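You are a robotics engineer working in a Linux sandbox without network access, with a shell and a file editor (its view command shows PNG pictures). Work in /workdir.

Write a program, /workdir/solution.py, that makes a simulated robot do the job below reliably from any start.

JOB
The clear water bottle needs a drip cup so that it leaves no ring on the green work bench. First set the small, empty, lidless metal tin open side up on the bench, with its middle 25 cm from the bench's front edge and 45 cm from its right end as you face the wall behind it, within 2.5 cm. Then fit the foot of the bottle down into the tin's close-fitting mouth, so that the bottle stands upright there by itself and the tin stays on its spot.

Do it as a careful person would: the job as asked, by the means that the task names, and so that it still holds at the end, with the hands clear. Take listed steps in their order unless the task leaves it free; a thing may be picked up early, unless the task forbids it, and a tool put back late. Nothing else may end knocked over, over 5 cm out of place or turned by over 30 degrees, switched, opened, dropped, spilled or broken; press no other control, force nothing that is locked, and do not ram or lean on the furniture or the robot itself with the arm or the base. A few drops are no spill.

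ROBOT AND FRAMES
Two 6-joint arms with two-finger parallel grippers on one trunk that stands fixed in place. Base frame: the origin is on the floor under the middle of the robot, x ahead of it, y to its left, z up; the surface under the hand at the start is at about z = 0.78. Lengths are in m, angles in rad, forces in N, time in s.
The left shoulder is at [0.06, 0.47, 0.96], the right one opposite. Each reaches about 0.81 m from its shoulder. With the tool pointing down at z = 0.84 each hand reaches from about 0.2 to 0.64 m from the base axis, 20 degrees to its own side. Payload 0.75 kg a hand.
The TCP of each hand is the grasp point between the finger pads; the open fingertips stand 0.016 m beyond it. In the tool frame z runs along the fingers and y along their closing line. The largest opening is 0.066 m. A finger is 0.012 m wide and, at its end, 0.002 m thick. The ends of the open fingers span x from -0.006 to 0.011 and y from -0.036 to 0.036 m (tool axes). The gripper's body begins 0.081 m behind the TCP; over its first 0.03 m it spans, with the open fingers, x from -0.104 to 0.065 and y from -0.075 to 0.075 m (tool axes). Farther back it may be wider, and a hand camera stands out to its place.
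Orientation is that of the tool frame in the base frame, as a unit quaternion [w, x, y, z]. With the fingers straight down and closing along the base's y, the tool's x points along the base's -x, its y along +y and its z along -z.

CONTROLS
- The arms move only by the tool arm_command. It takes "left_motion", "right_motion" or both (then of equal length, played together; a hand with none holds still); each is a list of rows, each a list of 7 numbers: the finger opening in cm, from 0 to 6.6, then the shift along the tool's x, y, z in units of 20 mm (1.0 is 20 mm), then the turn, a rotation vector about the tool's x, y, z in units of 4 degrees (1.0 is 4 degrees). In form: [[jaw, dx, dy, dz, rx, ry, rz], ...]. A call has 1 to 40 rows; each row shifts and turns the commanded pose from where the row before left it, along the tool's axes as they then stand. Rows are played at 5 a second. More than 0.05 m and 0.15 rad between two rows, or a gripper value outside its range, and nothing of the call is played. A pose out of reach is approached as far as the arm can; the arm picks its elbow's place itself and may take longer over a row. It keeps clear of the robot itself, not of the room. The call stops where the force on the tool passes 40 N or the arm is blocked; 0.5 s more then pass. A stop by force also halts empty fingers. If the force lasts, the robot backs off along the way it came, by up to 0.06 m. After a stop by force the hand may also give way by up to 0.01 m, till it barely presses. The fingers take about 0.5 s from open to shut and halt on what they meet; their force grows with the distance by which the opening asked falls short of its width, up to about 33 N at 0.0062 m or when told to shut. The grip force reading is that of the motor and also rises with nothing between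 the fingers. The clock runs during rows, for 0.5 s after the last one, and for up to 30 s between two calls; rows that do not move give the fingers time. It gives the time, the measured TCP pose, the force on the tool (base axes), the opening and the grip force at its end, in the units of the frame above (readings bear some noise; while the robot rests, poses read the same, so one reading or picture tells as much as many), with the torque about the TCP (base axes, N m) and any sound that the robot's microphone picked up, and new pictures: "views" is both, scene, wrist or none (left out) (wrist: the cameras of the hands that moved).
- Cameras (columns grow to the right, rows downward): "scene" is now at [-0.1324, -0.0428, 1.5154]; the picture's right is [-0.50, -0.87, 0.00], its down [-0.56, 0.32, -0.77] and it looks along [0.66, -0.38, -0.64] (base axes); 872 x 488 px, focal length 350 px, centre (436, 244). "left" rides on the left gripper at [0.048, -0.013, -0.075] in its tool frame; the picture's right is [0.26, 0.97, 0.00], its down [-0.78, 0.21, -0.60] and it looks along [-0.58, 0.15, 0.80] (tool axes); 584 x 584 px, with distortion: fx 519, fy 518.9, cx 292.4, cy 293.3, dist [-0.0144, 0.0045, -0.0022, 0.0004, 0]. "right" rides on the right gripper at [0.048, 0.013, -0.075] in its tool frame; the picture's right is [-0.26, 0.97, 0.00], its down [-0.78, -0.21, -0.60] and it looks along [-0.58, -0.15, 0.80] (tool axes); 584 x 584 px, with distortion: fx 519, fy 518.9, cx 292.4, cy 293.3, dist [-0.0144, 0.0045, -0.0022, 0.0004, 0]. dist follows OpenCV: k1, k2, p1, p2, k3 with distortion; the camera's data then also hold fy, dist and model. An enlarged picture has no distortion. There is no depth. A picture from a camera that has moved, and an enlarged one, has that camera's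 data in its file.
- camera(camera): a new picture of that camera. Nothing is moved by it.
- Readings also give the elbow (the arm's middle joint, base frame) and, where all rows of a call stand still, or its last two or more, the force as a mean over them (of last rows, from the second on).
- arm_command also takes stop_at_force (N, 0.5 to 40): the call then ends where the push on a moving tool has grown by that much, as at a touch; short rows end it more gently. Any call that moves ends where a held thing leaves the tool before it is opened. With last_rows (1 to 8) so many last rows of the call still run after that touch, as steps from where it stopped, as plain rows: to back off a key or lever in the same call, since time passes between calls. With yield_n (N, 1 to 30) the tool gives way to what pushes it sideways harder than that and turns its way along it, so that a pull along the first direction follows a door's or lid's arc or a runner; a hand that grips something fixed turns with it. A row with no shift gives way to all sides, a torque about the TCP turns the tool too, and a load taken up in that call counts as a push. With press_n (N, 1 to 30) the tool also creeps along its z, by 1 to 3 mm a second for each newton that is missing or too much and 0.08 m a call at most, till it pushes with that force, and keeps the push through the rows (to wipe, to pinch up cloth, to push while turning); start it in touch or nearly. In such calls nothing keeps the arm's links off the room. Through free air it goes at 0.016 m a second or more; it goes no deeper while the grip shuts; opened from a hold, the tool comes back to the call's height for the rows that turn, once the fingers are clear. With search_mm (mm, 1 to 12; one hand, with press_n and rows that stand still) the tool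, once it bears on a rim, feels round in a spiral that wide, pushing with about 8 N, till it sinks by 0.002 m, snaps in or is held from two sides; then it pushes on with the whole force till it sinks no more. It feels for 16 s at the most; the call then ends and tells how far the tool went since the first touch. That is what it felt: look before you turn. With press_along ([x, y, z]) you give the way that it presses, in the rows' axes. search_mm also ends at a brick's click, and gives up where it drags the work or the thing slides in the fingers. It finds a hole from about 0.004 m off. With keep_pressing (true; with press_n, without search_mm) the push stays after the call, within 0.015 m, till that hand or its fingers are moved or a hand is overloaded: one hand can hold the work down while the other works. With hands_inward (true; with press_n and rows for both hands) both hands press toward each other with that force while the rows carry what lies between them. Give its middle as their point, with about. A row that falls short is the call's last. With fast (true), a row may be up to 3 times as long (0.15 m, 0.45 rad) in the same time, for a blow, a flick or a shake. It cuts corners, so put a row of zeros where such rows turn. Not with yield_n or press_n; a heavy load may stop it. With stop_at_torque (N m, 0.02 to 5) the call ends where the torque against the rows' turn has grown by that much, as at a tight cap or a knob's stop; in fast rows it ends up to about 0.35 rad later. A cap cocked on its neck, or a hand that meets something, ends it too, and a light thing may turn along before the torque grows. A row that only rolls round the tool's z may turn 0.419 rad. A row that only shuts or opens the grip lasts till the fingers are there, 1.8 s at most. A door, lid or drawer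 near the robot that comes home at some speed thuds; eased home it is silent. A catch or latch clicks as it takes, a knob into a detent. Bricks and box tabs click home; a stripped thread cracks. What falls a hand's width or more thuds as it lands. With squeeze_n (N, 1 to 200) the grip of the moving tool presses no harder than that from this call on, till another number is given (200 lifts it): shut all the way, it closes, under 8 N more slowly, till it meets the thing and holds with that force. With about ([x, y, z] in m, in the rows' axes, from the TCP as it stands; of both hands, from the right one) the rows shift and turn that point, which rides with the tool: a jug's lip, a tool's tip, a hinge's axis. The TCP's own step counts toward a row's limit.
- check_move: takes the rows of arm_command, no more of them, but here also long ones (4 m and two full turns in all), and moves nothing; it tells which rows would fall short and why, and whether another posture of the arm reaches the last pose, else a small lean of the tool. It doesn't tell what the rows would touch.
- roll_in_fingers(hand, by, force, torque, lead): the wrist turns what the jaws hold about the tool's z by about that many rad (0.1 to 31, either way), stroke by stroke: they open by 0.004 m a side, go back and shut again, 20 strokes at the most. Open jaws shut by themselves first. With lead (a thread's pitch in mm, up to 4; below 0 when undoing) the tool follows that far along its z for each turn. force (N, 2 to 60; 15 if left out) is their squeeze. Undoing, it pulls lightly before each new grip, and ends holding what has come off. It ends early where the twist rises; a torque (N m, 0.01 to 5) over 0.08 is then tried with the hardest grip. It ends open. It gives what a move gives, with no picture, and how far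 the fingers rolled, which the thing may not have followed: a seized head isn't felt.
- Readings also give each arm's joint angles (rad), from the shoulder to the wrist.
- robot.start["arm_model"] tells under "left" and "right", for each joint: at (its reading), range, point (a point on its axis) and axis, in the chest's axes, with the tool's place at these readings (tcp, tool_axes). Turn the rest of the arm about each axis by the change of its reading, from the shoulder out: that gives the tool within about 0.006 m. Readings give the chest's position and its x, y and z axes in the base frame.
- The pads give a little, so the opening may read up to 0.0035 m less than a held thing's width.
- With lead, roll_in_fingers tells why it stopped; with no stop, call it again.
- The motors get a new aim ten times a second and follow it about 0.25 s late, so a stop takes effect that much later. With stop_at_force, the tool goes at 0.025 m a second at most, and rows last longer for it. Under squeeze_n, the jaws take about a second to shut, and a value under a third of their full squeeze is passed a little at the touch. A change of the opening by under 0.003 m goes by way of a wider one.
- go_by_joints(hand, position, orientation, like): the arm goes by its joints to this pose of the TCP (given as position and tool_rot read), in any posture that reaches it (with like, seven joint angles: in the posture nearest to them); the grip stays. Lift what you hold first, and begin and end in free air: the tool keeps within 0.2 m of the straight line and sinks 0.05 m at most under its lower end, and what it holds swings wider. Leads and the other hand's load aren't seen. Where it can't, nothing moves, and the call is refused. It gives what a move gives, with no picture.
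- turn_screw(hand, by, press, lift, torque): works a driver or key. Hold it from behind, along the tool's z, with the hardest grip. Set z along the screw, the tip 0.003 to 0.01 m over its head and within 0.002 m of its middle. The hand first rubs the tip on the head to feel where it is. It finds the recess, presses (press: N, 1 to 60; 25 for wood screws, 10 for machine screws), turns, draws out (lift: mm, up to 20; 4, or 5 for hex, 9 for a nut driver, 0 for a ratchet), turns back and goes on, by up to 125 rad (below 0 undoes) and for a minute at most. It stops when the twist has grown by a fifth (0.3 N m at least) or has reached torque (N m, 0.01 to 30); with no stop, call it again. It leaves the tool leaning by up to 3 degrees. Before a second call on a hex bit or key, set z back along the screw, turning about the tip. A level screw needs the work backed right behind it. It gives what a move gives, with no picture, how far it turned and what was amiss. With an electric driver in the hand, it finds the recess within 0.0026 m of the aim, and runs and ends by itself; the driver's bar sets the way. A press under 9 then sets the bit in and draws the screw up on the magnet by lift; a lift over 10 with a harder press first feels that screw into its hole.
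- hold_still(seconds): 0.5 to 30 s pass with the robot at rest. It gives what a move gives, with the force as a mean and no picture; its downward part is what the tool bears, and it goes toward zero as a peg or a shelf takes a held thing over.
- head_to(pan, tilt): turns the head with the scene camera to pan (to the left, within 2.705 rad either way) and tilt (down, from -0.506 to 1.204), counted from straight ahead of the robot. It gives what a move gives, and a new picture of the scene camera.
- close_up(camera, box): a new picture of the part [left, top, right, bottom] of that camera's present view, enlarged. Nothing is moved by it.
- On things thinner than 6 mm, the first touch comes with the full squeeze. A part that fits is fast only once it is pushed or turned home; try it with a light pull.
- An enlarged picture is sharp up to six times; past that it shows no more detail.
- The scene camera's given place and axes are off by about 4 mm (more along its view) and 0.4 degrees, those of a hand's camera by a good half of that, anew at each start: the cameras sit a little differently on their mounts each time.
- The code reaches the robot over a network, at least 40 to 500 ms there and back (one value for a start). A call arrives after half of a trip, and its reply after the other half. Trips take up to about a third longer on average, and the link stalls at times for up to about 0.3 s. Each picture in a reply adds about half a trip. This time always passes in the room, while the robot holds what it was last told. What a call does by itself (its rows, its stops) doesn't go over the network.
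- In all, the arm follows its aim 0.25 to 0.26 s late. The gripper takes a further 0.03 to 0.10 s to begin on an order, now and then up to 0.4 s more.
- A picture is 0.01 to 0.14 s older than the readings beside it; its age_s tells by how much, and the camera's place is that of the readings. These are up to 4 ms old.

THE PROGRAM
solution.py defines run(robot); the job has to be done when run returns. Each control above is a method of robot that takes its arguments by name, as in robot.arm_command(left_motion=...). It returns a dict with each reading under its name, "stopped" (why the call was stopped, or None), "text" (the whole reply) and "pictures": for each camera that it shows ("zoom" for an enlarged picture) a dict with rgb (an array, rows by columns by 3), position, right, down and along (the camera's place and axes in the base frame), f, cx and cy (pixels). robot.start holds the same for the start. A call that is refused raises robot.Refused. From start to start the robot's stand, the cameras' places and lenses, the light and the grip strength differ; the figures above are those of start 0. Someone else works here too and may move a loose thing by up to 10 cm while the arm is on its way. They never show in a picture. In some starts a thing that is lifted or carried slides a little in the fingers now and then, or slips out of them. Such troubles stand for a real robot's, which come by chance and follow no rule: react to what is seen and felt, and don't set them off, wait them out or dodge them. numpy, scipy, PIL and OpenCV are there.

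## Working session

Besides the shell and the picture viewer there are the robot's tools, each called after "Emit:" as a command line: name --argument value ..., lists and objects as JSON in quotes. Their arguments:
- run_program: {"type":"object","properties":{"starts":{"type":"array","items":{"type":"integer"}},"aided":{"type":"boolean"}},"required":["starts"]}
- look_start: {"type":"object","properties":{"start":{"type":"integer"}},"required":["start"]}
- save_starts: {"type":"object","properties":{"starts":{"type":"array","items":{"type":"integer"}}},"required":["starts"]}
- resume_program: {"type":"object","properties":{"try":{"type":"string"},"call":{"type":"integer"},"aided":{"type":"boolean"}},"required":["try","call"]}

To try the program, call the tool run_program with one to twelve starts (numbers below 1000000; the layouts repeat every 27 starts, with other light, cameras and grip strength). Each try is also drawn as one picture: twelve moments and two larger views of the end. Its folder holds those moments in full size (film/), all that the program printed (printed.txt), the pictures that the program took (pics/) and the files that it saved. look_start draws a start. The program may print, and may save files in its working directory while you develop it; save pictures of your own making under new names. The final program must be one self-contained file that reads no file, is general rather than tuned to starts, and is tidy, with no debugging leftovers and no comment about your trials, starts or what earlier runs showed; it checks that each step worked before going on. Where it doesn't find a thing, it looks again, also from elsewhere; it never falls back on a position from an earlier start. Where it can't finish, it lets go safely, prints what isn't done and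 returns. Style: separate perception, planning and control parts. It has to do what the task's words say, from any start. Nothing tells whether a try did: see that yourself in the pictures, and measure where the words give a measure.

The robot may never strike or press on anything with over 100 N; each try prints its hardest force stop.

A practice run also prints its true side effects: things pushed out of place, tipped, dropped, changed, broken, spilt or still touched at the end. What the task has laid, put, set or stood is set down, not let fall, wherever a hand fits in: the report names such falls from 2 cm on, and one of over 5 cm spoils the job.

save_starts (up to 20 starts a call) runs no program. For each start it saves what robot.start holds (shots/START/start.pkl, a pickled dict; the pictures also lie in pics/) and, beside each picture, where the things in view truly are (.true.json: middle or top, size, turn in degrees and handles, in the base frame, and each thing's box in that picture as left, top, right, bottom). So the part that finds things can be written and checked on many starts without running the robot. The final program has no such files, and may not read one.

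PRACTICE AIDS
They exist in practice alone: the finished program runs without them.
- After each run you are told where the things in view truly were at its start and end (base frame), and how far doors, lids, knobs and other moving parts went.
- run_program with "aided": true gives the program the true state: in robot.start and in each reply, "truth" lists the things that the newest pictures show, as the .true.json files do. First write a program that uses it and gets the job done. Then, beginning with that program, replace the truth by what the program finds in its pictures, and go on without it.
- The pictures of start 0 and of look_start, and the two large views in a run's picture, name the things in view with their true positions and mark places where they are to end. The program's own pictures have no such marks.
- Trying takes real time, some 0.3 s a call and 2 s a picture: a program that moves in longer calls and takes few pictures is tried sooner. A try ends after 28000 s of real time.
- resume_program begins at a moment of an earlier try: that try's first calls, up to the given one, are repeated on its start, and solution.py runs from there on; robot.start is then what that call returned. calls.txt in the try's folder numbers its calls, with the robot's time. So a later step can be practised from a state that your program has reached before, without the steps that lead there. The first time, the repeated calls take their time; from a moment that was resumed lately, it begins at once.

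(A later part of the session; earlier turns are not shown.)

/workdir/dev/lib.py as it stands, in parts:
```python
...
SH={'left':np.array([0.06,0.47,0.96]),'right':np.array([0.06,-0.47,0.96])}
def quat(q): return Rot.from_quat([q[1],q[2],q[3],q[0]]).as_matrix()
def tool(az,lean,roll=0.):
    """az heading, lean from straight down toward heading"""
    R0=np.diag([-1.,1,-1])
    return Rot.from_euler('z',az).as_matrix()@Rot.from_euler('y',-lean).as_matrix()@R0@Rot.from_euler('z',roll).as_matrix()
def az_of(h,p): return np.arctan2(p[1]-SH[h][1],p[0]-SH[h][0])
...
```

View /workdir/my/a.png

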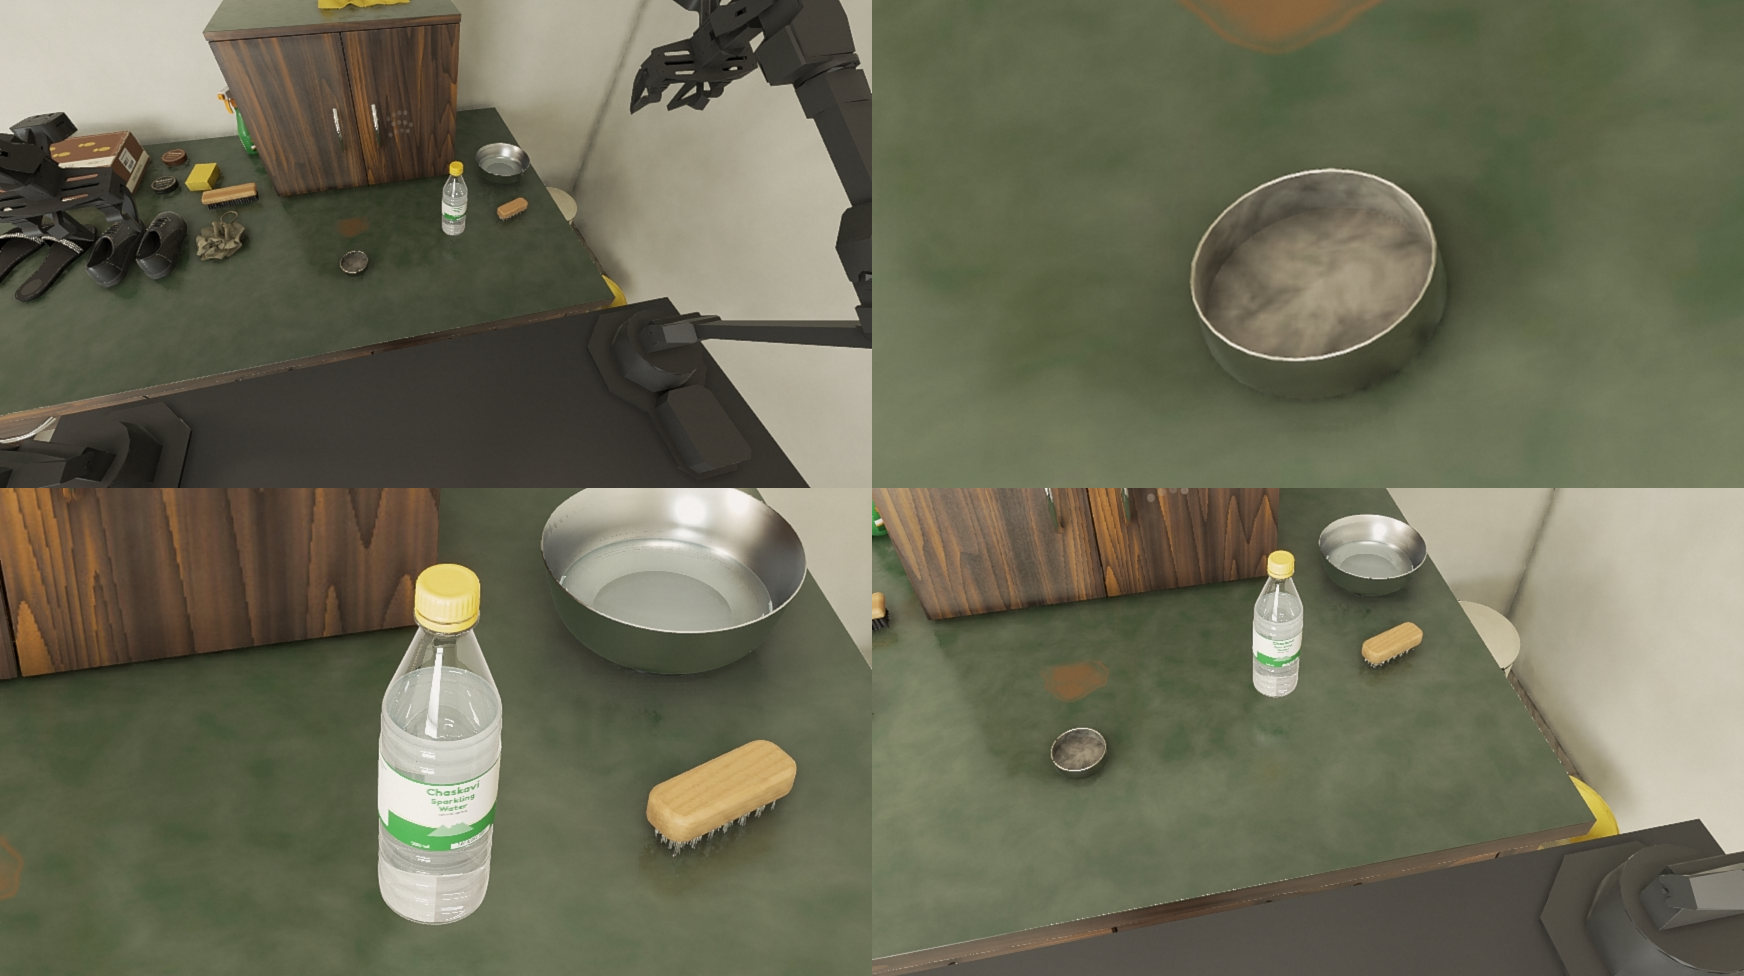

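View /workdir/my/b.png

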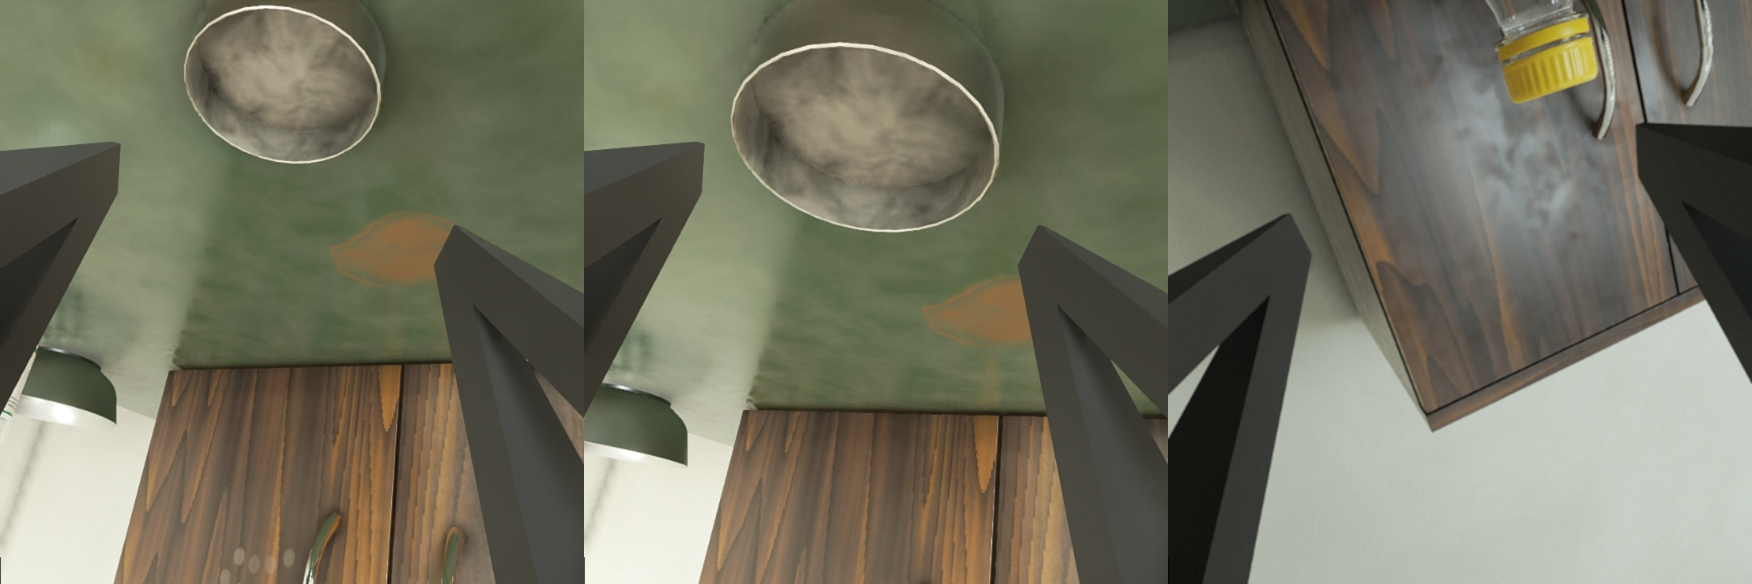

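```bash
cd /workdir; cat > /tmp/k.py <<'E'
import sys;sys.path.insert(0,'dev')
from lib import *
import re
m=pickle.load(open('shots/0/start.pkl','rb'))['arm_model']['left']
P=np.array(m['point']);print(np.linalg.norm(P[3]-P[1]),np.linalg.norm(P[5]-P[3]),np.linalg.norm(P[5]-m['tcp']))
L1,L2,L3=0.3059,0.3,0.1997
def ik(h,p,R):
    w=p-R[:,2]*L3-SH[h];az=np.arctan2(w[1],w[0]);r=np.hypot(w[0],w[1]);D=np.linalg.norm(w)
    q4=np.pi-np.arccos((L1**2+L2**2-D*D)/(2*L1*L2));q2=np.arctan2(r,w[2])-np.arccos((L1**2+D*D-L2**2)/(2*L1*D))
    z=Rot.from_euler('z',-az).apply(R[:,2]);return np.array([-az,q2,q4,np.arctan2(z[0],z[2])%(2*np.pi)-q2-q4])
L=pickle.load(open('runs/004_start0/log.pkl','rb'))
tin=np.array([.45,.08,.789]);Rt=tool(az_of('left',tin),.5)
for t,r in L:
    if t=='tin12': c=tin-Rt[:,2]*.12
    elif t=='tin6': c=tin-Rt[:,2]*.06
    elif t.startswith('('): c=c+np.array(eval(t))*1e-3
    else: continue
    q=np.array(r['left_joint angles'])[[0,1,3,5]]
    qm=ik('left',np.array(r['left_position']),quat(r['left_tool_rot']))
    print(t,np.round(1e3*(qm-ik('left',c,Rt)),1),np.round(1e3*(q-qm),1),qm)
E
python3 /tmp/k.py; python3 -c "
import cv2
a=cv2.imread('/workdir/runs/004_start0/pics/012_zoom.png')[60:450,360:520]
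cv2.imwrite('/workdir/my/a.png',cv2.resize(a,None,fx=2.5,fy=2.5,interpolation=cv2.INTER_CUBIC))"
```

```text
0.3058282361064786 0.2999883497737871 0.19971594828656025
tin12 [-3.9 -3.5  1.6  2.8] [   0.5 -197.6  197.     0.1] [0.7815 0.4886 1.643  0.5109]
tin6 [-2.6 -6.2 -0.2  7.1] [   1.2 -195.8  194.4    3.2] [0.7828 0.6618 1.5596 0.4208]
(2, 0, 0) [ 1.2 -7.7 -0.1  6.7] [   0.7 -196.   196.     0.6] [0.7833 0.664  1.553  0.4234]
(2, 0, 0) [ 4.7 -8.2  0.8  4.4] [   0.5 -196.2  196.7   -0.1] [0.7835 0.6672 1.5473 0.4241]
(2, 0, 0) [  5.9 -11.3   7.   -0.6] [  -1.5 -196.8  195.1    1.9] [0.7815 0.6678 1.5469 0.4221]
(-2, 0, 0) [ 1.8 -7.5  0.3  1.3] [  -0.6 -194.9  195.2    3. ] [0.7806 0.6679 1.5468 0.421 ]
(-2, 0, 0) [-0.7 -3.8 -6.   3.9] [   0.6 -194.9  194.8    3.4] [0.7814 0.6679 1.5472 0.4206]
(-2, 0, 0) [ 0.1  1.  -8.1  6.7] [  -0.5 -196.1  195.4    0.5] [0.7855 0.6691 1.5516 0.4205]
(0, 2, 0) [  3.2   4.  -12.2   9.8] [  -0.2 -195.4  194.8    0.4] [0.7852 0.6684 1.5542 0.4206]
(0, 2, 0) [  3.3   8.3 -14.5  10.1] [   0.  -196.   197.6    1. ] [0.782  0.669  1.5584 0.418 ]
(0, 2, 0) [ 3.2 10.7 -8.4  8.1] [  -0.5 -194.9  194.1    1.8] [0.7785 0.6679 1.5709 0.4132]
(0, -2, 0) [-0.7  7.4 -3.2  8. ] [  -0.  -195.2  196.4   -1. ] [0.778  0.6682 1.5696 0.416 ]
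(0, -2, 0) [-3.8  3.2  4.3  2.8] [  -0.2 -194.6  194.4    1.4] [0.7782 0.6676 1.5706 0.4136]
(0, -2, 0) [-2.9 -0.2  4.2  1.7] [   1.5 -194.9  195.1    1.5] [0.7825 0.6679 1.5639 0.4155]
(0, 0, 2) [-2.1  3.9  4.6 -0.3] [   0.7 -197.   194.9    2.3] [0.7833 0.668  1.5631 0.4187]
(0, 0, 2) [-1.6  7.5  5.1  0.4] [   0.2 -196.7  195.7    1.3] [0.7838 0.6677 1.5623 0.4247]
(0, 0, 2) [-1.7 11.4  5.  -1.6] [   0.3 -196.6  195.1    1. ] [0.7837 0.6676 1.5609 0.428 ]
(0, 0, 2) [-1.4 14.2  6.5  0.8] [   0.  -195.5  195.     2.3] [0.784  0.6665 1.561  0.4357]
(0, 0, 2) [-1.6 18.   2.7  2.6] [   0.2 -195.5  195.3    0.3] [0.7838 0.6665 1.5557 0.4427]
```

View /workdir/my/a.png

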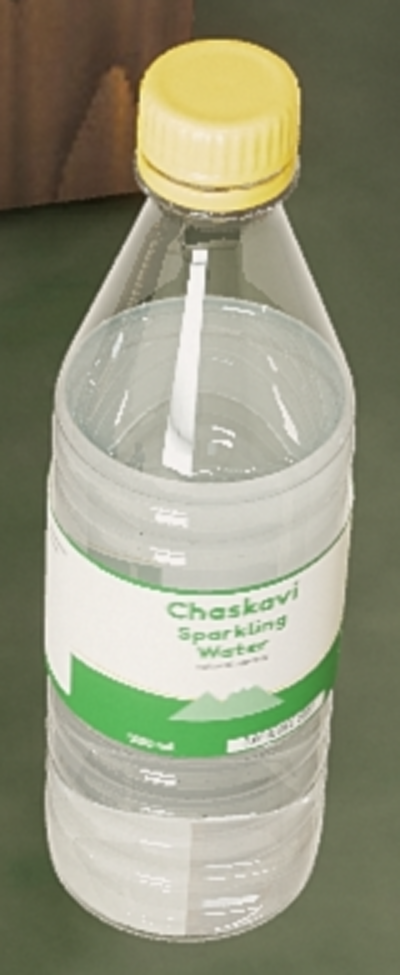

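```bash
cd /workdir; cat > /tmp/m.py <<'E'
import pickle,json,numpy as np,cv2
ims=[];tips=[]
for s in range(40):
    d=pickle.load(open(f'shots/{s}/start.pkl','rb'))
    im=d['pictures']['left']['rgb'][:,:,::-1].copy()
    b=[t for t in json.load(open(f'shots/{s}/pics/000_left.true.json'))['things'] if 'tin' in t['name']][0]['box']
    c=cv2.getRectSubPix(im,(150,150),((b[0]+b[2])/2,(b[1]+b[3])/2));cv2.putText(c,str(s),(2,14),0,.5,(0,0,255),1);ims.append(c)
    tips.append(np.hstack([im[105:235,85:160],im[190:320,410:485]]))
cv2.imwrite('my/a.png',np.vstack([np.hstack(ims[i:i+10]) for i in range(0,40,10)]+[np.hstack(tips[i:i+10]) for i in range(0,20,10)]))
E
python3 /tmp/m.py
```

```text
(no output)
```

View /workdir/my/a.png

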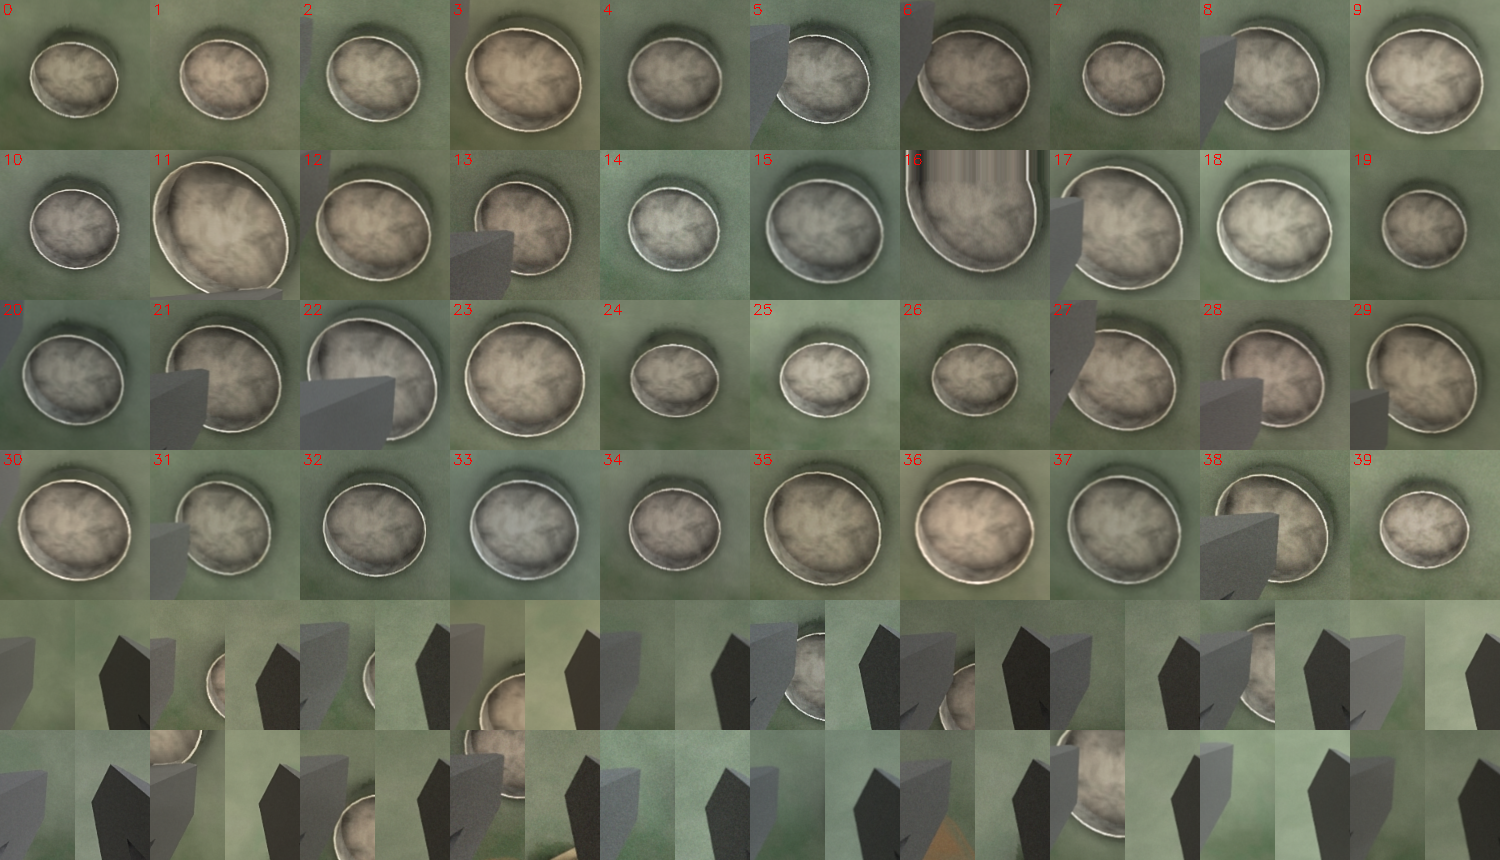

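```bash
cd /workdir; mkdir -p src; cat > src/a_head.py <<'E'
"""Set the empty tin on its spot on the bench, then stand the water bottle in it.

Parts: geometry, perception (pictures to poses), planning (poses to hand poses),
control (hand poses to robot calls) and the job, which ties them together.
"""
from dataclasses import dataclass, replace

import cv2
import numpy as np
from scipy.ndimage import gaussian_filter1d, map_coordinates
from scipy.optimize import least_squares
from scipy.spatial.transform import Rotation

# The job's measures (m).
BENCH_Z = 0.78
SPOT_FROM_FRONT = 0.25
SPOT_FROM_RIGHT = 0.45
SPOT_TOLERANCE = 0.025

# The shapes of the two things (m).
TIN_RADIUS = 0.035
TIN_HEIGHT = 0.018
RIM_Z = BENCH_Z + TIN_HEIGHT
BOTTLE_RADIUS = 0.032
BOTTLE_HEIGHT = 0.216
CAP_RADIUS = 0.016
CAP_HEIGHT = 0.018
CAP_MIDDLE = BOTTLE_HEIGHT - CAP_HEIGHT / 2

UP = np.array([0.0, 0.0, 1.0])


# ---------------------------------------------------------------- geometry

def norm(vector):
    return float(np.linalg.norm(vector))


def unit(vector):
    return np.asarray(vector, float) / norm(vector)


def level(vector):
    """The horizontal part of a vector."""
    return np.array([vector[0], vector[1], 0.0])


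def at_height(point, z):
    return np.array([point[0], point[1], z])


def angle_between(a, b):
    return float(np.arctan2(norm(np.cross(a, b)), np.dot(a, b)))


def turn_onto(a, b):
    """The smallest rotation that takes direction a to direction b."""
    return Rotation.align_vectors([b], [a])[0].as_matrix()


def cross_axes(axis):
    """Two unit vectors square to the axis and to each other."""
    first = unit(np.cross(np.eye(3)[np.argmin(np.abs(axis))], axis))
    return np.array([first, np.cross(axis, first)])


def circle(centre, axis, radius, count=72):
    angles = np.linspace(0, 2 * np.pi, count, endpoint=False)
    return centre + radius * np.c_[np.cos(angles), np.sin(angles)] @ cross_axes(axis)


class View:
    """A picture, freed of distortion, with its pinhole camera."""

    def __init__(self, picture):
        self.origin = np.array(picture["position"], float)
        u, _, vt = np.linalg.svd(np.array([picture[k] for k in ("right", "down", "along")], float))
        self.axes = u @ vt
        self.focal = float(picture["f"])
        self.centre = np.array([picture["cx"], picture["cy"]], float) - 0.5
        rgb = np.ascontiguousarray(picture["rgb"], np.uint8)
        if picture.get("dist") is not None:
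            matrix = np.diag([self.focal, self.focal, 1.0])
            matrix[:2, 2] = self.centre
            rgb = cv2.undistort(rgb, matrix, np.array(picture["dist"], float))
        self.rgb = rgb.astype(np.float32)
        self.size = np.array(rgb.shape[1::-1])

    def project(self, points):
        local = (np.asarray(points) - self.origin) @ self.axes.T
        return self.centre + self.focal * local[..., :2] / np.maximum(local[..., 2:], 1e-3)

    def rays(self, pixels):
        flat = (np.asarray(pixels, float) - self.centre) / self.focal
        return flat @ self.axes[:2] + self.axes[2]

    def on_plane(self, pixels, z):
        rays = self.rays(pixels)
        return self.origin + rays * (z - self.origin[2]) / rays[..., 2:]

    def pixels_per_metre(self, point):
        return self.focal / max((point - self.origin) @ self.axes[2], 0.03)

    def shows(self, pixels, margin=3):
        return np.all((pixels >= margin) & (pixels <= self.size - 1 - margin), axis=-1)

    def from_above(self, image, corner, cell, shape):
        """The image laid on a level grid (rows along x, columns along y), and where it is seen."""
        rows, columns = np.indices(shape)
        points = corner + cell * np.dstack([rows, columns, np.zeros(shape)])
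        pixels = self.project(points).clip(-1e4, 1e4).astype(np.float32)
        return cv2.remap(image, pixels, None, cv2.INTER_LINEAR), self.shows(pixels)


def sample(image, pixels):
    return map_coordinates(image, [pixels[..., 1], pixels[..., 0]], order=1, mode="nearest")

E
cat > src/c_tin.py <<'E'

# ---------------------------------------------------------------- perception: the tin

@dataclass
class Rim:
    """The tin's mouth: its middle, its axis and the share of it that was seen."""
    centre: np.ndarray
    axis: np.ndarray
    seen: float


def bright_lines(view, near):
    """How far each pixel stands out as part of a line as thin as the tin's bright rim."""
    grey = np.log(cv2.GaussianBlur(view.rgb.mean(axis=2), (0, 0), 0.8) + 20)
    width = 2 * int(np.clip(0.0012 * view.pixels_per_metre(near), 3, 7)) + 3
    return cv2.morphologyEx(grey, cv2.MORPH_TOPHAT, cv2.getStructuringElement(cv2.MORPH_ELLIPSE, (width, width)))


def ring_candidates(view, lines, near, reach, doubt, count=3):
    """Likely rims as rings of pixels. `doubt` is how far (rad) the camera may be turned from its reading."""
    cell, half = 0.001, int(1.45 * TIN_RADIUS / 0.001)
    side = 2 * (int(reach / cell) + half) + 1
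    corner = at_height(near - cell * (side // 2), near[2])
    spread = cv2.dilate(np.clip(lines - 0.04, 0, 0.15), np.ones((2, 2), np.uint8))
    flat = cv2.GaussianBlur(view.from_above(spread, corner, cell, (side, side))[0], (0, 0), 1.0)
    ahead = unit(level(near - view.origin))[:2]
    frame = np.array([ahead, [-ahead[1], ahead[0]]])
    ring = circle(np.zeros(3), UP, TIN_RADIUS / cell)[:, :2]
    found = []
    for width in 1 + doubt * np.linspace(-1.5, 1.5, 7 if doubt > 0.03 else 1):
        for depth in 1 + doubt * np.linspace(-2, 2, 7 if doubt > 0.03 else 1):
            for skew in doubt * np.linspace(-1, 1, 3 if doubt > 0.03 else 1):
                shape = width * ring @ np.array([[depth, 0], [skew, 1]]) @ frame
                template = np.zeros((2 * half + 1, 2 * half + 1), np.float32)
                for scale, weight in ((1.2, -0.5), (0.8, -0.5), (1.0, 1.0)):
                    cv2.polylines(template, [np.int32(np.round(scale * shape[:, ::-1] + half))], True, weight)
                match = cv2.matchTemplate(flat, template / (template > 0).sum(), cv2.TM_CCORR)
                for _ in range(count):
                    _, score, _, place = cv2.minMaxLoc(match)
                    found.append((score, shape + place[::-1] + half))
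                    cv2.circle(match, place, 15, -1.0, -1)
    rings = []
    for _, shape in sorted(found, key=lambda item: -item[0]):
        if len(rings) < count and all(norm((shape - other).mean(axis=0)) > 8 for other in rings):
            rings.append(shape)
    return [view.project(corner + cell * np.c_[shape, np.zeros(len(shape))]) for shape in rings]


def ring_normals(pixels):
    along = np.roll(pixels, -1, axis=0) - np.roll(pixels, 1, axis=0)
    return along[:, ::-1] * [1, -1] / np.linalg.norm(along, axis=1, keepdims=True)


def fit_circle(view, pixels, rim, doubt):
    """The pose of the rim that passes through these pixels, and each pixel's miss (m)."""
    rays = view.rays(pixels)

    def misses(x):
        axis = unit([x[3], x[4], 1])
        hits = view.origin + rays * ((x[:3] - view.origin) @ axis / (rays @ axis))[:, None]
        return np.linalg.norm(hits - x[:3], axis=1) - TIN_RADIUS

    x = least_squares(lambda x: np.r_[misses(x) / 0.0003, x[3:] / doubt],
                      np.r_[rim.centre, rim.axis[:2] / rim.axis[2]], loss="soft_l1", x_scale=0.01).x
    return Rim(x[:3], unit([x[3], x[4], 1]), rim.seen), np.abs(misses(x))


def snap_rim(view, lines, ring, z, doubt):
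    """Draw a rough ring of pixels onto the bright line nearby."""
    rim, _ = fit_circle(view, ring, Rim(view.on_plane(ring, z).mean(axis=0), UP, 0.0), doubt)
    for reach in (0.003, 0.0018, 0.0012):
        pixels = view.project(circle(rim.centre, rim.axis, TIN_RADIUS, 90))
        steps = np.linspace(-1, 1, 41) * max(reach * view.pixels_per_metre(rim.centre), 2.5)
        probes = pixels[:, None] + steps[:, None] * ring_normals(pixels)[:, None]
        values = gaussian_filter1d(sample(lines, probes), 0.7 / (steps[1] - steps[0]), axis=1, mode="nearest")
        peaks = probes[np.arange(len(pixels)), values.argmax(axis=1)]
        good = (values.max(axis=1) > np.maximum(values[:, 0], values[:, -1]) + 0.04) & view.shows(peaks)
        if good.sum() < 15:
            return replace(rim, seen=0.0)
        rim, misses = fit_circle(view, peaks[good], rim, doubt)
        rim.seen = np.sum(misses < max(0.0005, 0.8 / view.pixels_per_metre(rim.centre))) / len(pixels)
    return rim


def find_rims(view, near, reach, doubt=0.01, least_seen=0.55):
    """Rims of the tin's size within `reach` of a point, the best first."""
    lines = bright_lines(view, near)
    rims = [snap_rim(view, lines, ring, near[2], doubt) for ring in ring_candidates(view, lines, near, reach, doubt)]
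    slack = 0.03 + 2 * doubt * norm(level(near - view.origin))
    rims = [rim for rim in rims if rim.seen >= least_seen and abs(rim.centre[2] - near[2]) < slack
            and angle_between(rim.axis, UP) < 0.08 + 2 * doubt]
    return sorted(rims, key=lambda rim: -rim.seen)

E
cat > dev/ld.py <<'E'
import glob,pickle,json,time,sys
for _f in sorted(glob.glob('/workdir/src/*.py')): exec(compile(open(_f).read(),_f,'exec'))
np.set_printoptions(precision=4, suppress=True, linewidth=170)
def shot(s):
    d=pickle.load(open(f'/workdir/shots/{s}/start.pkl','rb'));T={}
    for c in ['scene','left','right']:
        for t in json.load(open(f'/workdir/shots/{s}/pics/000_{c}.true.json'))['things']: T[t['name']]=t
    return d,T
def tr(r,n):
    for t in r.get('truth') or []:
        if n in t['name']: return t
def dots(im,px,col=(0,0,255),r=1):
    for p in px: cv2.circle(im,(int(round(p[0]*8)),int(round(p[1]*8))),int(r*8),col,-1,cv2.LINE_AA,3)
def bgr(v): return v.rgb[:,:,::-1].astype(np.uint8).copy()
E
cat > /tmp/t.py <<'E'
exec(open('/workdir/dev/ld.py').read())
for s in range(40):
    d,T=shot(s);v=View(d['pictures']['left']);c=at_height(T['used-up polish tin']['centre'],RIM_Z)
    t=time.time();R=find_rims(v,c,0.08,0.1,0.0)
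    r=R[0]
    print(s,[round(float(x.seen),2) for x in R],'range ratio',round(norm(r.centre-v.origin)/norm(c-v.origin),4),'tilt',np.degrees(r.axis[:2]).round(1),'err',((r.centre-c)*1e3).round(1),'height err',round(1e3*((v.origin-r.centre)@r.axis-(v.origin-c)[2]),1),round(time.time()-t,2))
E
python3 /tmp/t.py
```

```text
Traceback (most recent call last):
  File "/tmp/t.py", line 4, in <module>
    t=time.time();R=find_rims(v,c,0.08,0.1,0.0)
                    ~~~~~~~~~^^^^^^^^^^^^^^^^^^
  File "/workdir/src/c_tin.py", line 88, in find_rims
    rims = [snap_rim(view, lines, ring, near[2], doubt) for ring in ring_candidates(view, lines, near, reach, doubt)]
                                                                    ~~~~~~~~~~~~~~~^^^^^^^^^^^^^^^^^^^^^^^^^^^^^^^^^
  File "/workdir/src/c_tin.py", line 37, in ring_candidates
    match = cv2.matchTemplate(flat, template / (template > 0).sum(), cv2.TM_CCORR)
cv2.error: OpenCV(4.12.0) /io/opencv/modules/imgproc/src/templmatch.cpp:1168: error: (-215:Assertion failed) (depth == CV_8U || depth == CV_32F) && type == _templ.type() && _img.dims() <= 2 in function 'matchTemplate'
```

```bash
cd /workdir; sed -i 's|template / (template > 0).sum()|template / template.clip(0).sum()|' src/c_tin.py; python3 /tmp/t.py
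```

```text
0 [1.0, 1.0, 1.0] range ratio 1.0295 tilt [-0.9 -1. ] err [12.3 -0.3 -6.7] height err 10.3 0.26
1 [1.0, 1.0, 1.0] range ratio 1.0058 tilt [0.  2.1] err [ -1.4 -24.6  -2.3] height err 3.2 0.24
2 [1.0, 1.0, 0.69] range ratio 1.026 tilt [ 0.7 -1.7] err [ -1.2   7.6 -13. ] height err 10.0 0.25
3 [1.0, 1.0, 1.0] range ratio 1.0095 tilt [-3.5 -0.7] err [11.4 -9.   3.8] height err 5.9 0.24
4 [1.0, 1.0, 1.0] range ratio 1.0207 tilt [ 0.3 -0.6] err [ 3.3 -2.  -7.7] height err 7.0 0.22
5 [0.8, 0.8, 0.8] range ratio 1.0138 tilt [0.7 3.4] err [ -5.  -21.9  -6.5] height err 6.6 0.27
6 [0.89, 0.89, 0.49] range ratio 1.0474 tilt [-2.2 -0. ] err [ 10.7  -3.9 -11.6] height err 18.1 0.24
7 [1.0, 1.0, 1.0] range ratio 1.0237 tilt [-0.1 -0.7] err [ 6.3 16.8 -9.1] height err 9.6 0.26
8 [0.77, 0.77, 0.77] range ratio 1.0503 tilt [-2.1 -5.4] err [ 21.6  31.9 -15. ] height err 15.3 0.24
9 [1.0, 1.0, 1.0] range ratio 1.0111 tilt [3.4 3.6] err [-12.8  -6.4 -10.5] height err 1.3 0.26
10 [1.0, 1.0, 1.0] range ratio 1.0334 tilt [2.1 0. ] err [ -2.7   1.5 -16.8] height err 9.6 0.26
11 [0.79, 0.79, 0.49] range ratio 1.0263 tilt [-1.6 -0.7] err [10.6 -0.8 -5.4] height err 7.0 0.23
12 [1.0, 0.99, 0.93] range ratio 1.0184 tilt [-1.1  0.1] err [ 5.9  1.1 -3.8] height err 7.0 0.26
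13 [0.83, 0.83, 0.83] range ratio 1.0159 tilt [0.8 1.8] err [ -5.5 -14.3  -7.2] height err 7.1 0.27
14 [1.0, 1.0, 1.0] range ratio 1.0174 tilt [1.8 0.5] err [ -5.6   8.7 -11.2] height err 5.4 0.25
15 [1.0, 1.0, 1.0] range ratio 1.0086 tilt [3.5 0.7] err [-9.7 -0.8 -8.2] height err -1.4 0.25
16 [0.6, 0.6, 0.6] range ratio 1.0263 tilt [ 0.9 -0.9] err [ -0.2   4.1 -10.5] height err 7.9 0.23
17 [0.82, 0.82, 0.5] range ratio 1.0076 tilt [-2.9 -1.4] err [ 5.7 -4.8  0.6] height err 4.2 0.22
18 [1.0, 1.0, 1.0] range ratio 1.0182 tilt [ 3.9 -0.3] err [-13.  14. -13.] height err 2.6 0.23
19 [1.0, 1.0, 1.0] range ratio 1.0259 tilt [-0.7 -0.8] err [ 5.5  4.5 -9.9] height err 12.4 0.23
20 [1.0, 1.0, 1.0] range ratio 1.0346 tilt [-3.5 -0.7] err [ 19.5 -10.4  -2.3] height err 13.9 0.24
21 [0.82, 0.82, 0.82] range ratio 1.0165 tilt [-1.  3.] err [  4.2 -22.7  -1.1] height err 6.2 0.24
22 [0.76, 0.76, 0.76] range ratio 1.0058 tilt [1.6 2.6] err [ -5.4 -10.1  -2.1] height err 1.6 0.25
23 [1.0, 1.0, 1.0] range ratio 1.0232 tilt [-0.3 -1.1] err [ 0.5  8.3 -7.2] height err 8.1 0.27
24 [0.99, 0.99, 0.99] range ratio 1.0135 tilt [4.1 1.9] err [-19.2   3.3 -18.7] height err 1.4 0.25
25 [1.0, 1.0, 1.0] range ratio 1.0153 tilt [-1.6  1. ] err [10.2 -3.  -1.1] height err 6.7 0.24
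26 [0.99, 0.99, 0.99] range ratio 1.0376 tilt [-2.  -1.9] err [22.  11.8 -2.6] height err 12.6 0.24
27 [0.77, 0.7, 0.44] range ratio 1.0324 tilt [-0.9 -1. ] err [ 5.9 -2.3 -8.9] height err 10.6 0.25
28 [0.82, 0.82, 0.82] range ratio 1.0189 tilt [0.2 2.3] err [ -1.8 -25.   -4.6] height err 7.0 0.23
29 [0.92, 0.92, 0.92] range ratio 1.0123 tilt [ 0.7 -1.5] err [-6.8 -0.6 -7.6] height err 3.8 0.26
30 [1.0, 1.0, 1.0] range ratio 1.0384 tilt [-3.1 -0.9] err [15.  -3.7 -5.8] height err 14.6 0.23
31 [0.89, 0.89, 0.89] range ratio 1.0171 tilt [ 0.3 -0.3] err [-4.4 -2.9 -9.1] height err 8.1 0.26
32 [1.0, 1.0, 0.5] range ratio 1.0123 tilt [0.4 3.3] err [ -3.5 -17.3  -7.2] height err 5.5 0.25
33 [1.0, 1.0, 1.0] range ratio 1.0262 tilt [-1.5  0. ] err [ 6.3 -6.6 -7. ] height err 11.0 0.25
34 [1.0, 1.0, 1.0] range ratio 1.0236 tilt [-0.3 -0.6] err [ 1.7 14.3 -8.8] height err 10.0 0.24
35 [1.0, 1.0, 0.71] range ratio 1.0347 tilt [-2.8 -5.6] err [17.2 29.4 -6.7] height err 10.7 0.28
36 [1.0, 0.91, 0.68] range ratio 1.0045 tilt [3.4 3.4] err [-14.7  -8.9  -9.1] height err -0.0 0.26
37 [1.0, 1.0, 0.99] range ratio 1.0202 tilt [1.6 0.5] err [ -7.3  -0.3 -10.5] height err 6.9 0.29
38 [0.76, 0.76, 0.76] range ratio 1.0181 tilt [-1.3 -0.5] err [10.7  0.6 -2.5] height err 5.4 0.23
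39 [1.0, 1.0, 1.0] range ratio 1.0091 tilt [-0.6  0.4] err [ 0.3  2.6 -4.1] height err 6.0 0.26
```

```bash
cd /workdir; cat > src/b_bench.py <<'E'

# ---------------------------------------------------------------- perception: the bench

MAP_CORNER = np.array([0.05, -0.95, BENCH_Z])
MAP_CELL = 0.002
MAP_SHAPE = (500, 900)


@dataclass
class Bench:
    """The top's front right corner and its directions to the back and to the left."""
    corner: np.ndarray
    back: np.ndarray
    left: np.ndarray

    def measures(self, point):
        """A point's distances from the front edge and from the right end."""
        return np.array([(point - self.corner) @ self.back, (point - self.corner) @ self.left])

    def holds(self, point):
        return bool(np.all(self.measures(point) > 0.01))


def green_top(view):
    """The map cells that show the bare green top. Its hue is taken from the picture itself."""
    rgb, seen = view.from_above(cv2.GaussianBlur(view.rgb, (0, 0), 0.8), MAP_CORNER, MAP_CELL, MAP_SHAPE)
    logs = np.log(rgb + 8)
    green = cv2.medianBlur(logs[..., 1] - 0.62 * logs[..., 0] - 0.38 * logs[..., 2], 5)
    dull, vivid = np.percentile(green[seen], [30, 88])
    mask = np.uint8(seen & (green > (dull + vivid) / 2))
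    mask = cv2.morphologyEx(mask, cv2.MORPH_OPEN, np.ones((5, 5), np.uint8))
    count, labels, stats, _ = cv2.connectedComponentsWithStats(mask)
    return (labels == 1 + stats[1:, cv2.CC_STAT_AREA].argmax() if count > 1 else mask > 0), seen


def first_edge(mask, seen):
    """The line row = slope * column + offset along which the mask begins, or None."""
    rows = mask.argmax(axis=0)
    columns = np.flatnonzero((rows > 5) & seen[np.maximum(rows - 5, 0), np.arange(mask.shape[1])])
    if len(columns) < 60:
        return None
    rows = rows[columns] - 0.5
    votes = [(np.abs(rest - offset) < 1.5)
             for rest in (rows - slope * columns for slope in np.linspace(-0.3, 0.3, 61)) for offset in rest[::6]]
    on_line = max(votes, key=np.sum)
    for _ in range(3):
        if on_line.sum() < 60:
            return None
        line = np.polyfit(columns[on_line], rows[on_line], 1)
        on_line = np.abs(np.polyval(line, columns) - rows) < 1.5
    return line


def find_bench(view):
    mask, seen = green_top(view)
    front, end = first_edge(mask, seen), first_edge(mask.T, seen.T)
    if front is None or end is None or abs(front[0] + end[0]) > 0.05:
        return None
    row, column = np.linalg.solve([[1, -front[0]], [-end[0], 1]], [front[1], end[1]])
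    return Bench(MAP_CORNER + MAP_CELL * np.array([row, column, 0]), unit([1, -front[0], 0]), unit([-end[0], 1, 0]))

E
cat > /tmp/t.py <<'E'
exec(open('/workdir/dev/ld.py').read())
ims=[]
for s in range(40):
    d,T=shot(s);v=View(d['pictures']['scene']);c=at_height(T['used-up polish tin']['centre'],RIM_Z)
    t=time.time();b=find_bench(v)
    m,_=green_top(v);ims.append(cv2.resize(np.uint8(m)*255,None,fx=.22,fy=.22,interpolation=cv2.INTER_AREA))
    R=find_rims(v,np.array([.5,0.1,RIM_Z]),0.45,0.01,0.0)
    print(s,None if b is None else ((b.measures(c+[.02,-.16,0])-[.25,.45])*1e3).round(1),None if b is None else (b.back[1].round(3),b.left[0].round(3)),[(round(float(r.seen),2),((r.centre-c)*1e3).round(0).tolist()) for r in R],round(time.time()-t,2))
cv2.imwrite('my/a.png',np.vstack([np.hstack(ims[i:i+8]) for i in range(0,40,8)]))
L=dict(pickle.load(open('runs/004_start0/log.pkl','rb')))
v=View(L['ztin']['pictures']['zoom']);c=np.array([.45,.08,RIM_Z]);r=find_rims(v,c,.05)[0];print(r,norm(r.centre-v.origin)/norm(c-v.origin))
for k in ['tin12','tin6']:
    v=View(L[k]['pictures']['left']);r=find_rims(v,c,.05,.1)[0];print(r,norm(r.centre-v.origin),norm(c-v.origin))
E
python3 /tmp/t.py | sed 's/np.float64//g'
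```

```text
0 [ 4.5 -9.8] ((-0.002), (-0.02)) [(0.71, [15.0, 9.0, -35.0]), (0.36, [138.0, 386.0, -36.0]), (0.0, [139.0, -291.0, -17.0])] 0.34
1 [-0.8 -9.8] ((-0.0), (-0.012)) [(0.44, [21.0, 12.0, -34.0])] 0.27
2 [-11.9   3.3] ((0.002), (-0.008)) [(0.76, [31.0, 8.0, -29.0]), (0.22, [91.0, -286.0, 25.0])] 0.27
3 [-1.7 -9.5] ((0.002), (-0.015)) [] 0.26
4 [-12.   -5.1] ((-0.003), (-0.003)) [(0.62, [20.0, 9.0, -14.0])] 0.3
5 [-14.5   0.4] ((-0.001), (-0.003)) [(0.6, [35.0, 8.0, -28.0]), (0.37, [164.0, 355.0, -35.0]), (0.31, [188.0, -253.0, -41.0])] 0.29
6 [-14.3   2.9] ((0.003), (-0.005)) [(0.62, [27.0, 2.0, -21.0])] 0.29
7 [-1.5  8. ] ((-0.002), (-0.004)) [(0.5, [22.0, 0.0, -32.0])] 0.27
8 [-2.1 -6.9] ((0.007), (-0.018)) [(0.63, [16.0, 5.0, -30.0]), (0.0, [107.0, -286.0, -15.0])] 0.28
9 [-4.6 -9.5] ((-0.005), (-0.005)) [(0.49, [144.0, 379.0, -29.0])] 0.28
10 [ 7.1 -2.3] ((-0.005), (-0.009)) [(0.61, [13.0, 10.0, -33.0])] 0.26
11 [ 5.2 -4.5] ((-0.004), (-0.007)) [(0.7, [11.0, 6.0, -28.0]), (0.5, [137.0, 382.0, -32.0]), (0.31, [332.0, -252.0, -7.0])] 0.27
12 [ 1.3 -5.9] ((-0.001), (-0.009)) [(0.7, [19.0, 7.0, -34.0]), (0.28, [137.0, 346.0, -32.0])] 0.24
13 [-2.6 -4. ] ((-0.002), (-0.007)) [(0.69, [19.0, 8.0, -28.0]), (0.0, [155.0, -286.0, -14.0])] 0.27
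14 [  0.1 -17.2] ((0.003), (-0.019)) [(0.7, [16.0, 16.0, -32.0]), (0.43, [139.0, 393.0, -34.0])] 0.25
15 [-4.7  5.3] ((-0.007), (-0.001)) [(0.71, [31.0, -6.0, -40.0]), (0.21, [171.0, 466.0, -26.0])] 0.32
16 [-3.2 -1.1] ((-0.005), (-0.005)) [(0.41, [6.0, -2.0, -13.0])] 0.28
17 [-6.  -8.3] ((-0.005), (-0.006)) [(0.73, [19.0, 9.0, -24.0]), (0.5, [147.0, 383.0, -29.0])] 0.28
18 [-0.3  2.3] ((-0.004), (-0.008)) [(0.58, [21.0, 1.0, -32.0]), (0.38, [124.0, 365.0, -13.0])] 0.28
19 [-4.  -7.3] ((0.003), (-0.014)) [(0.58, [18.0, 7.0, -29.0])] 0.28
20 [-1.6  3.9] ((0.001), (-0.012)) [(0.52, [5.0, -4.0, -15.0]), (0.23, [82.0, -288.0, 14.0])] 0.28
21 [-7.5 -0.8] ((-0.003), (0.001)) [(0.7, [33.0, 6.0, -39.0])] 0.28
22 [-15.   -6.5] ((-0.003), (-0.001)) [(0.57, [20.0, 16.0, -6.0]), (0.0, [175.0, -288.0, -15.0])] 0.33
23 [ 0.4 -3.9] ((-0.002), (-0.01)) [(0.57, [18.0, 3.0, -35.0]), (0.0, [141.0, -292.0, -14.0])] 0.26
24 [ 7.7 -9.8] ((-0.004), (-0.014)) [(0.56, [13.0, 11.0, -34.0])] 0.3
25 [ -7. -10.] ((0.002), (-0.009)) [(0.74, [30.0, 13.0, -37.0]), (0.3, [106.0, 359.0, 9.0])] 0.3
26 [-6.9 -5.2] ((-0.012), (-0.006)) [(0.69, [8.0, 2.0, -6.0]), (0.38, [145.0, 381.0, -18.0]), (0.0, [156.0, -296.0, -15.0])] 0.29
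27 [ -7.7 -12.8] ((-0.002), (-0.013)) [(0.47, [20.0, 11.0, -22.0]), (0.14, [102.0, -278.0, -3.0])] 0.33
28 [-7.3  5.3] ((-0.005), (0.001)) [(0.54, [21.0, -0.0, -22.0])] 0.28
29 [ 6.  -4.2] ((-0.005), (-0.009)) [(0.5, [18.0, 6.0, -38.0]), (0.42, [143.0, 384.0, -40.0])] 0.39
30 [-13.3  -2.8] ((-0.006), (-0.003)) [(0.7, [27.0, 4.0, -23.0]), (0.41, [145.0, 373.0, -17.0]), (0.36, [156.0, 365.0, 1.0])] 0.28
31 [-4.8  0.7] ((0.002), (-0.007)) [(0.46, [28.0, 8.0, -36.0]), (0.0, [80.0, -282.0, -15.0])] 0.27
32 [-3.6 -1.6] ((-0.006), (-0.005)) [(0.57, [24.0, 10.0, -30.0])] 0.3
33 [-9.5 -8.4] ((-0.004), (-0.007)) [(0.52, [24.0, 8.0, -24.0]), (0.39, [140.0, 378.0, -17.0])] 0.32
34 [-8.5  0.9] ((-0.005), (-0.0)) [(0.53, [28.0, 4.0, -31.0])] 0.28
35 [-6.4 -1.4] ((-0.004), (-0.006)) [(0.44, [24.0, 10.0, -26.0]), (0.34, [147.0, 385.0, -25.0])] 0.29
36 [-14.1  -5.2] ((0.007), (-0.015)) [(0.48, [146.0, 374.0, -30.0])] 0.3
37 [-14.5  -4. ] ((-0.004), (0.004)) [(0.72, [26.0, 11.0, -18.0]), (0.0, [105.0, -278.0, -14.0])] 0.28
38 [-14.2   1.7] ((-0.004), (-0.005)) [(0.63, [28.0, 6.0, -21.0]), (0.0, [91.0, -281.0, -15.0])] 0.26
39 [-4.3 -9.9] ((0.011), (-0.017)) [(0.47, [25.0, 10.0, -35.0])] 0.28
Rim(centre=array([0.4537, 0.0819, 0.7772]), axis=array([0.0079, 0.0007, 1.    ]), seen=(1.0)) 1.0202690837653323
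Rim(centre=array([0.4523, 0.0776, 0.7946]), axis=array([-0.0144, -0.023 ,  0.9996]), seen=(1.0)) 0.20071553103532536 0.195947620552024
Rim(centre=array([0.4515, 0.0777, 0.7955]), axis=array([-0.0133, -0.0207,  0.9997]), seen=(1.0)) 0.1437865679890702 0.14018719627697812
```

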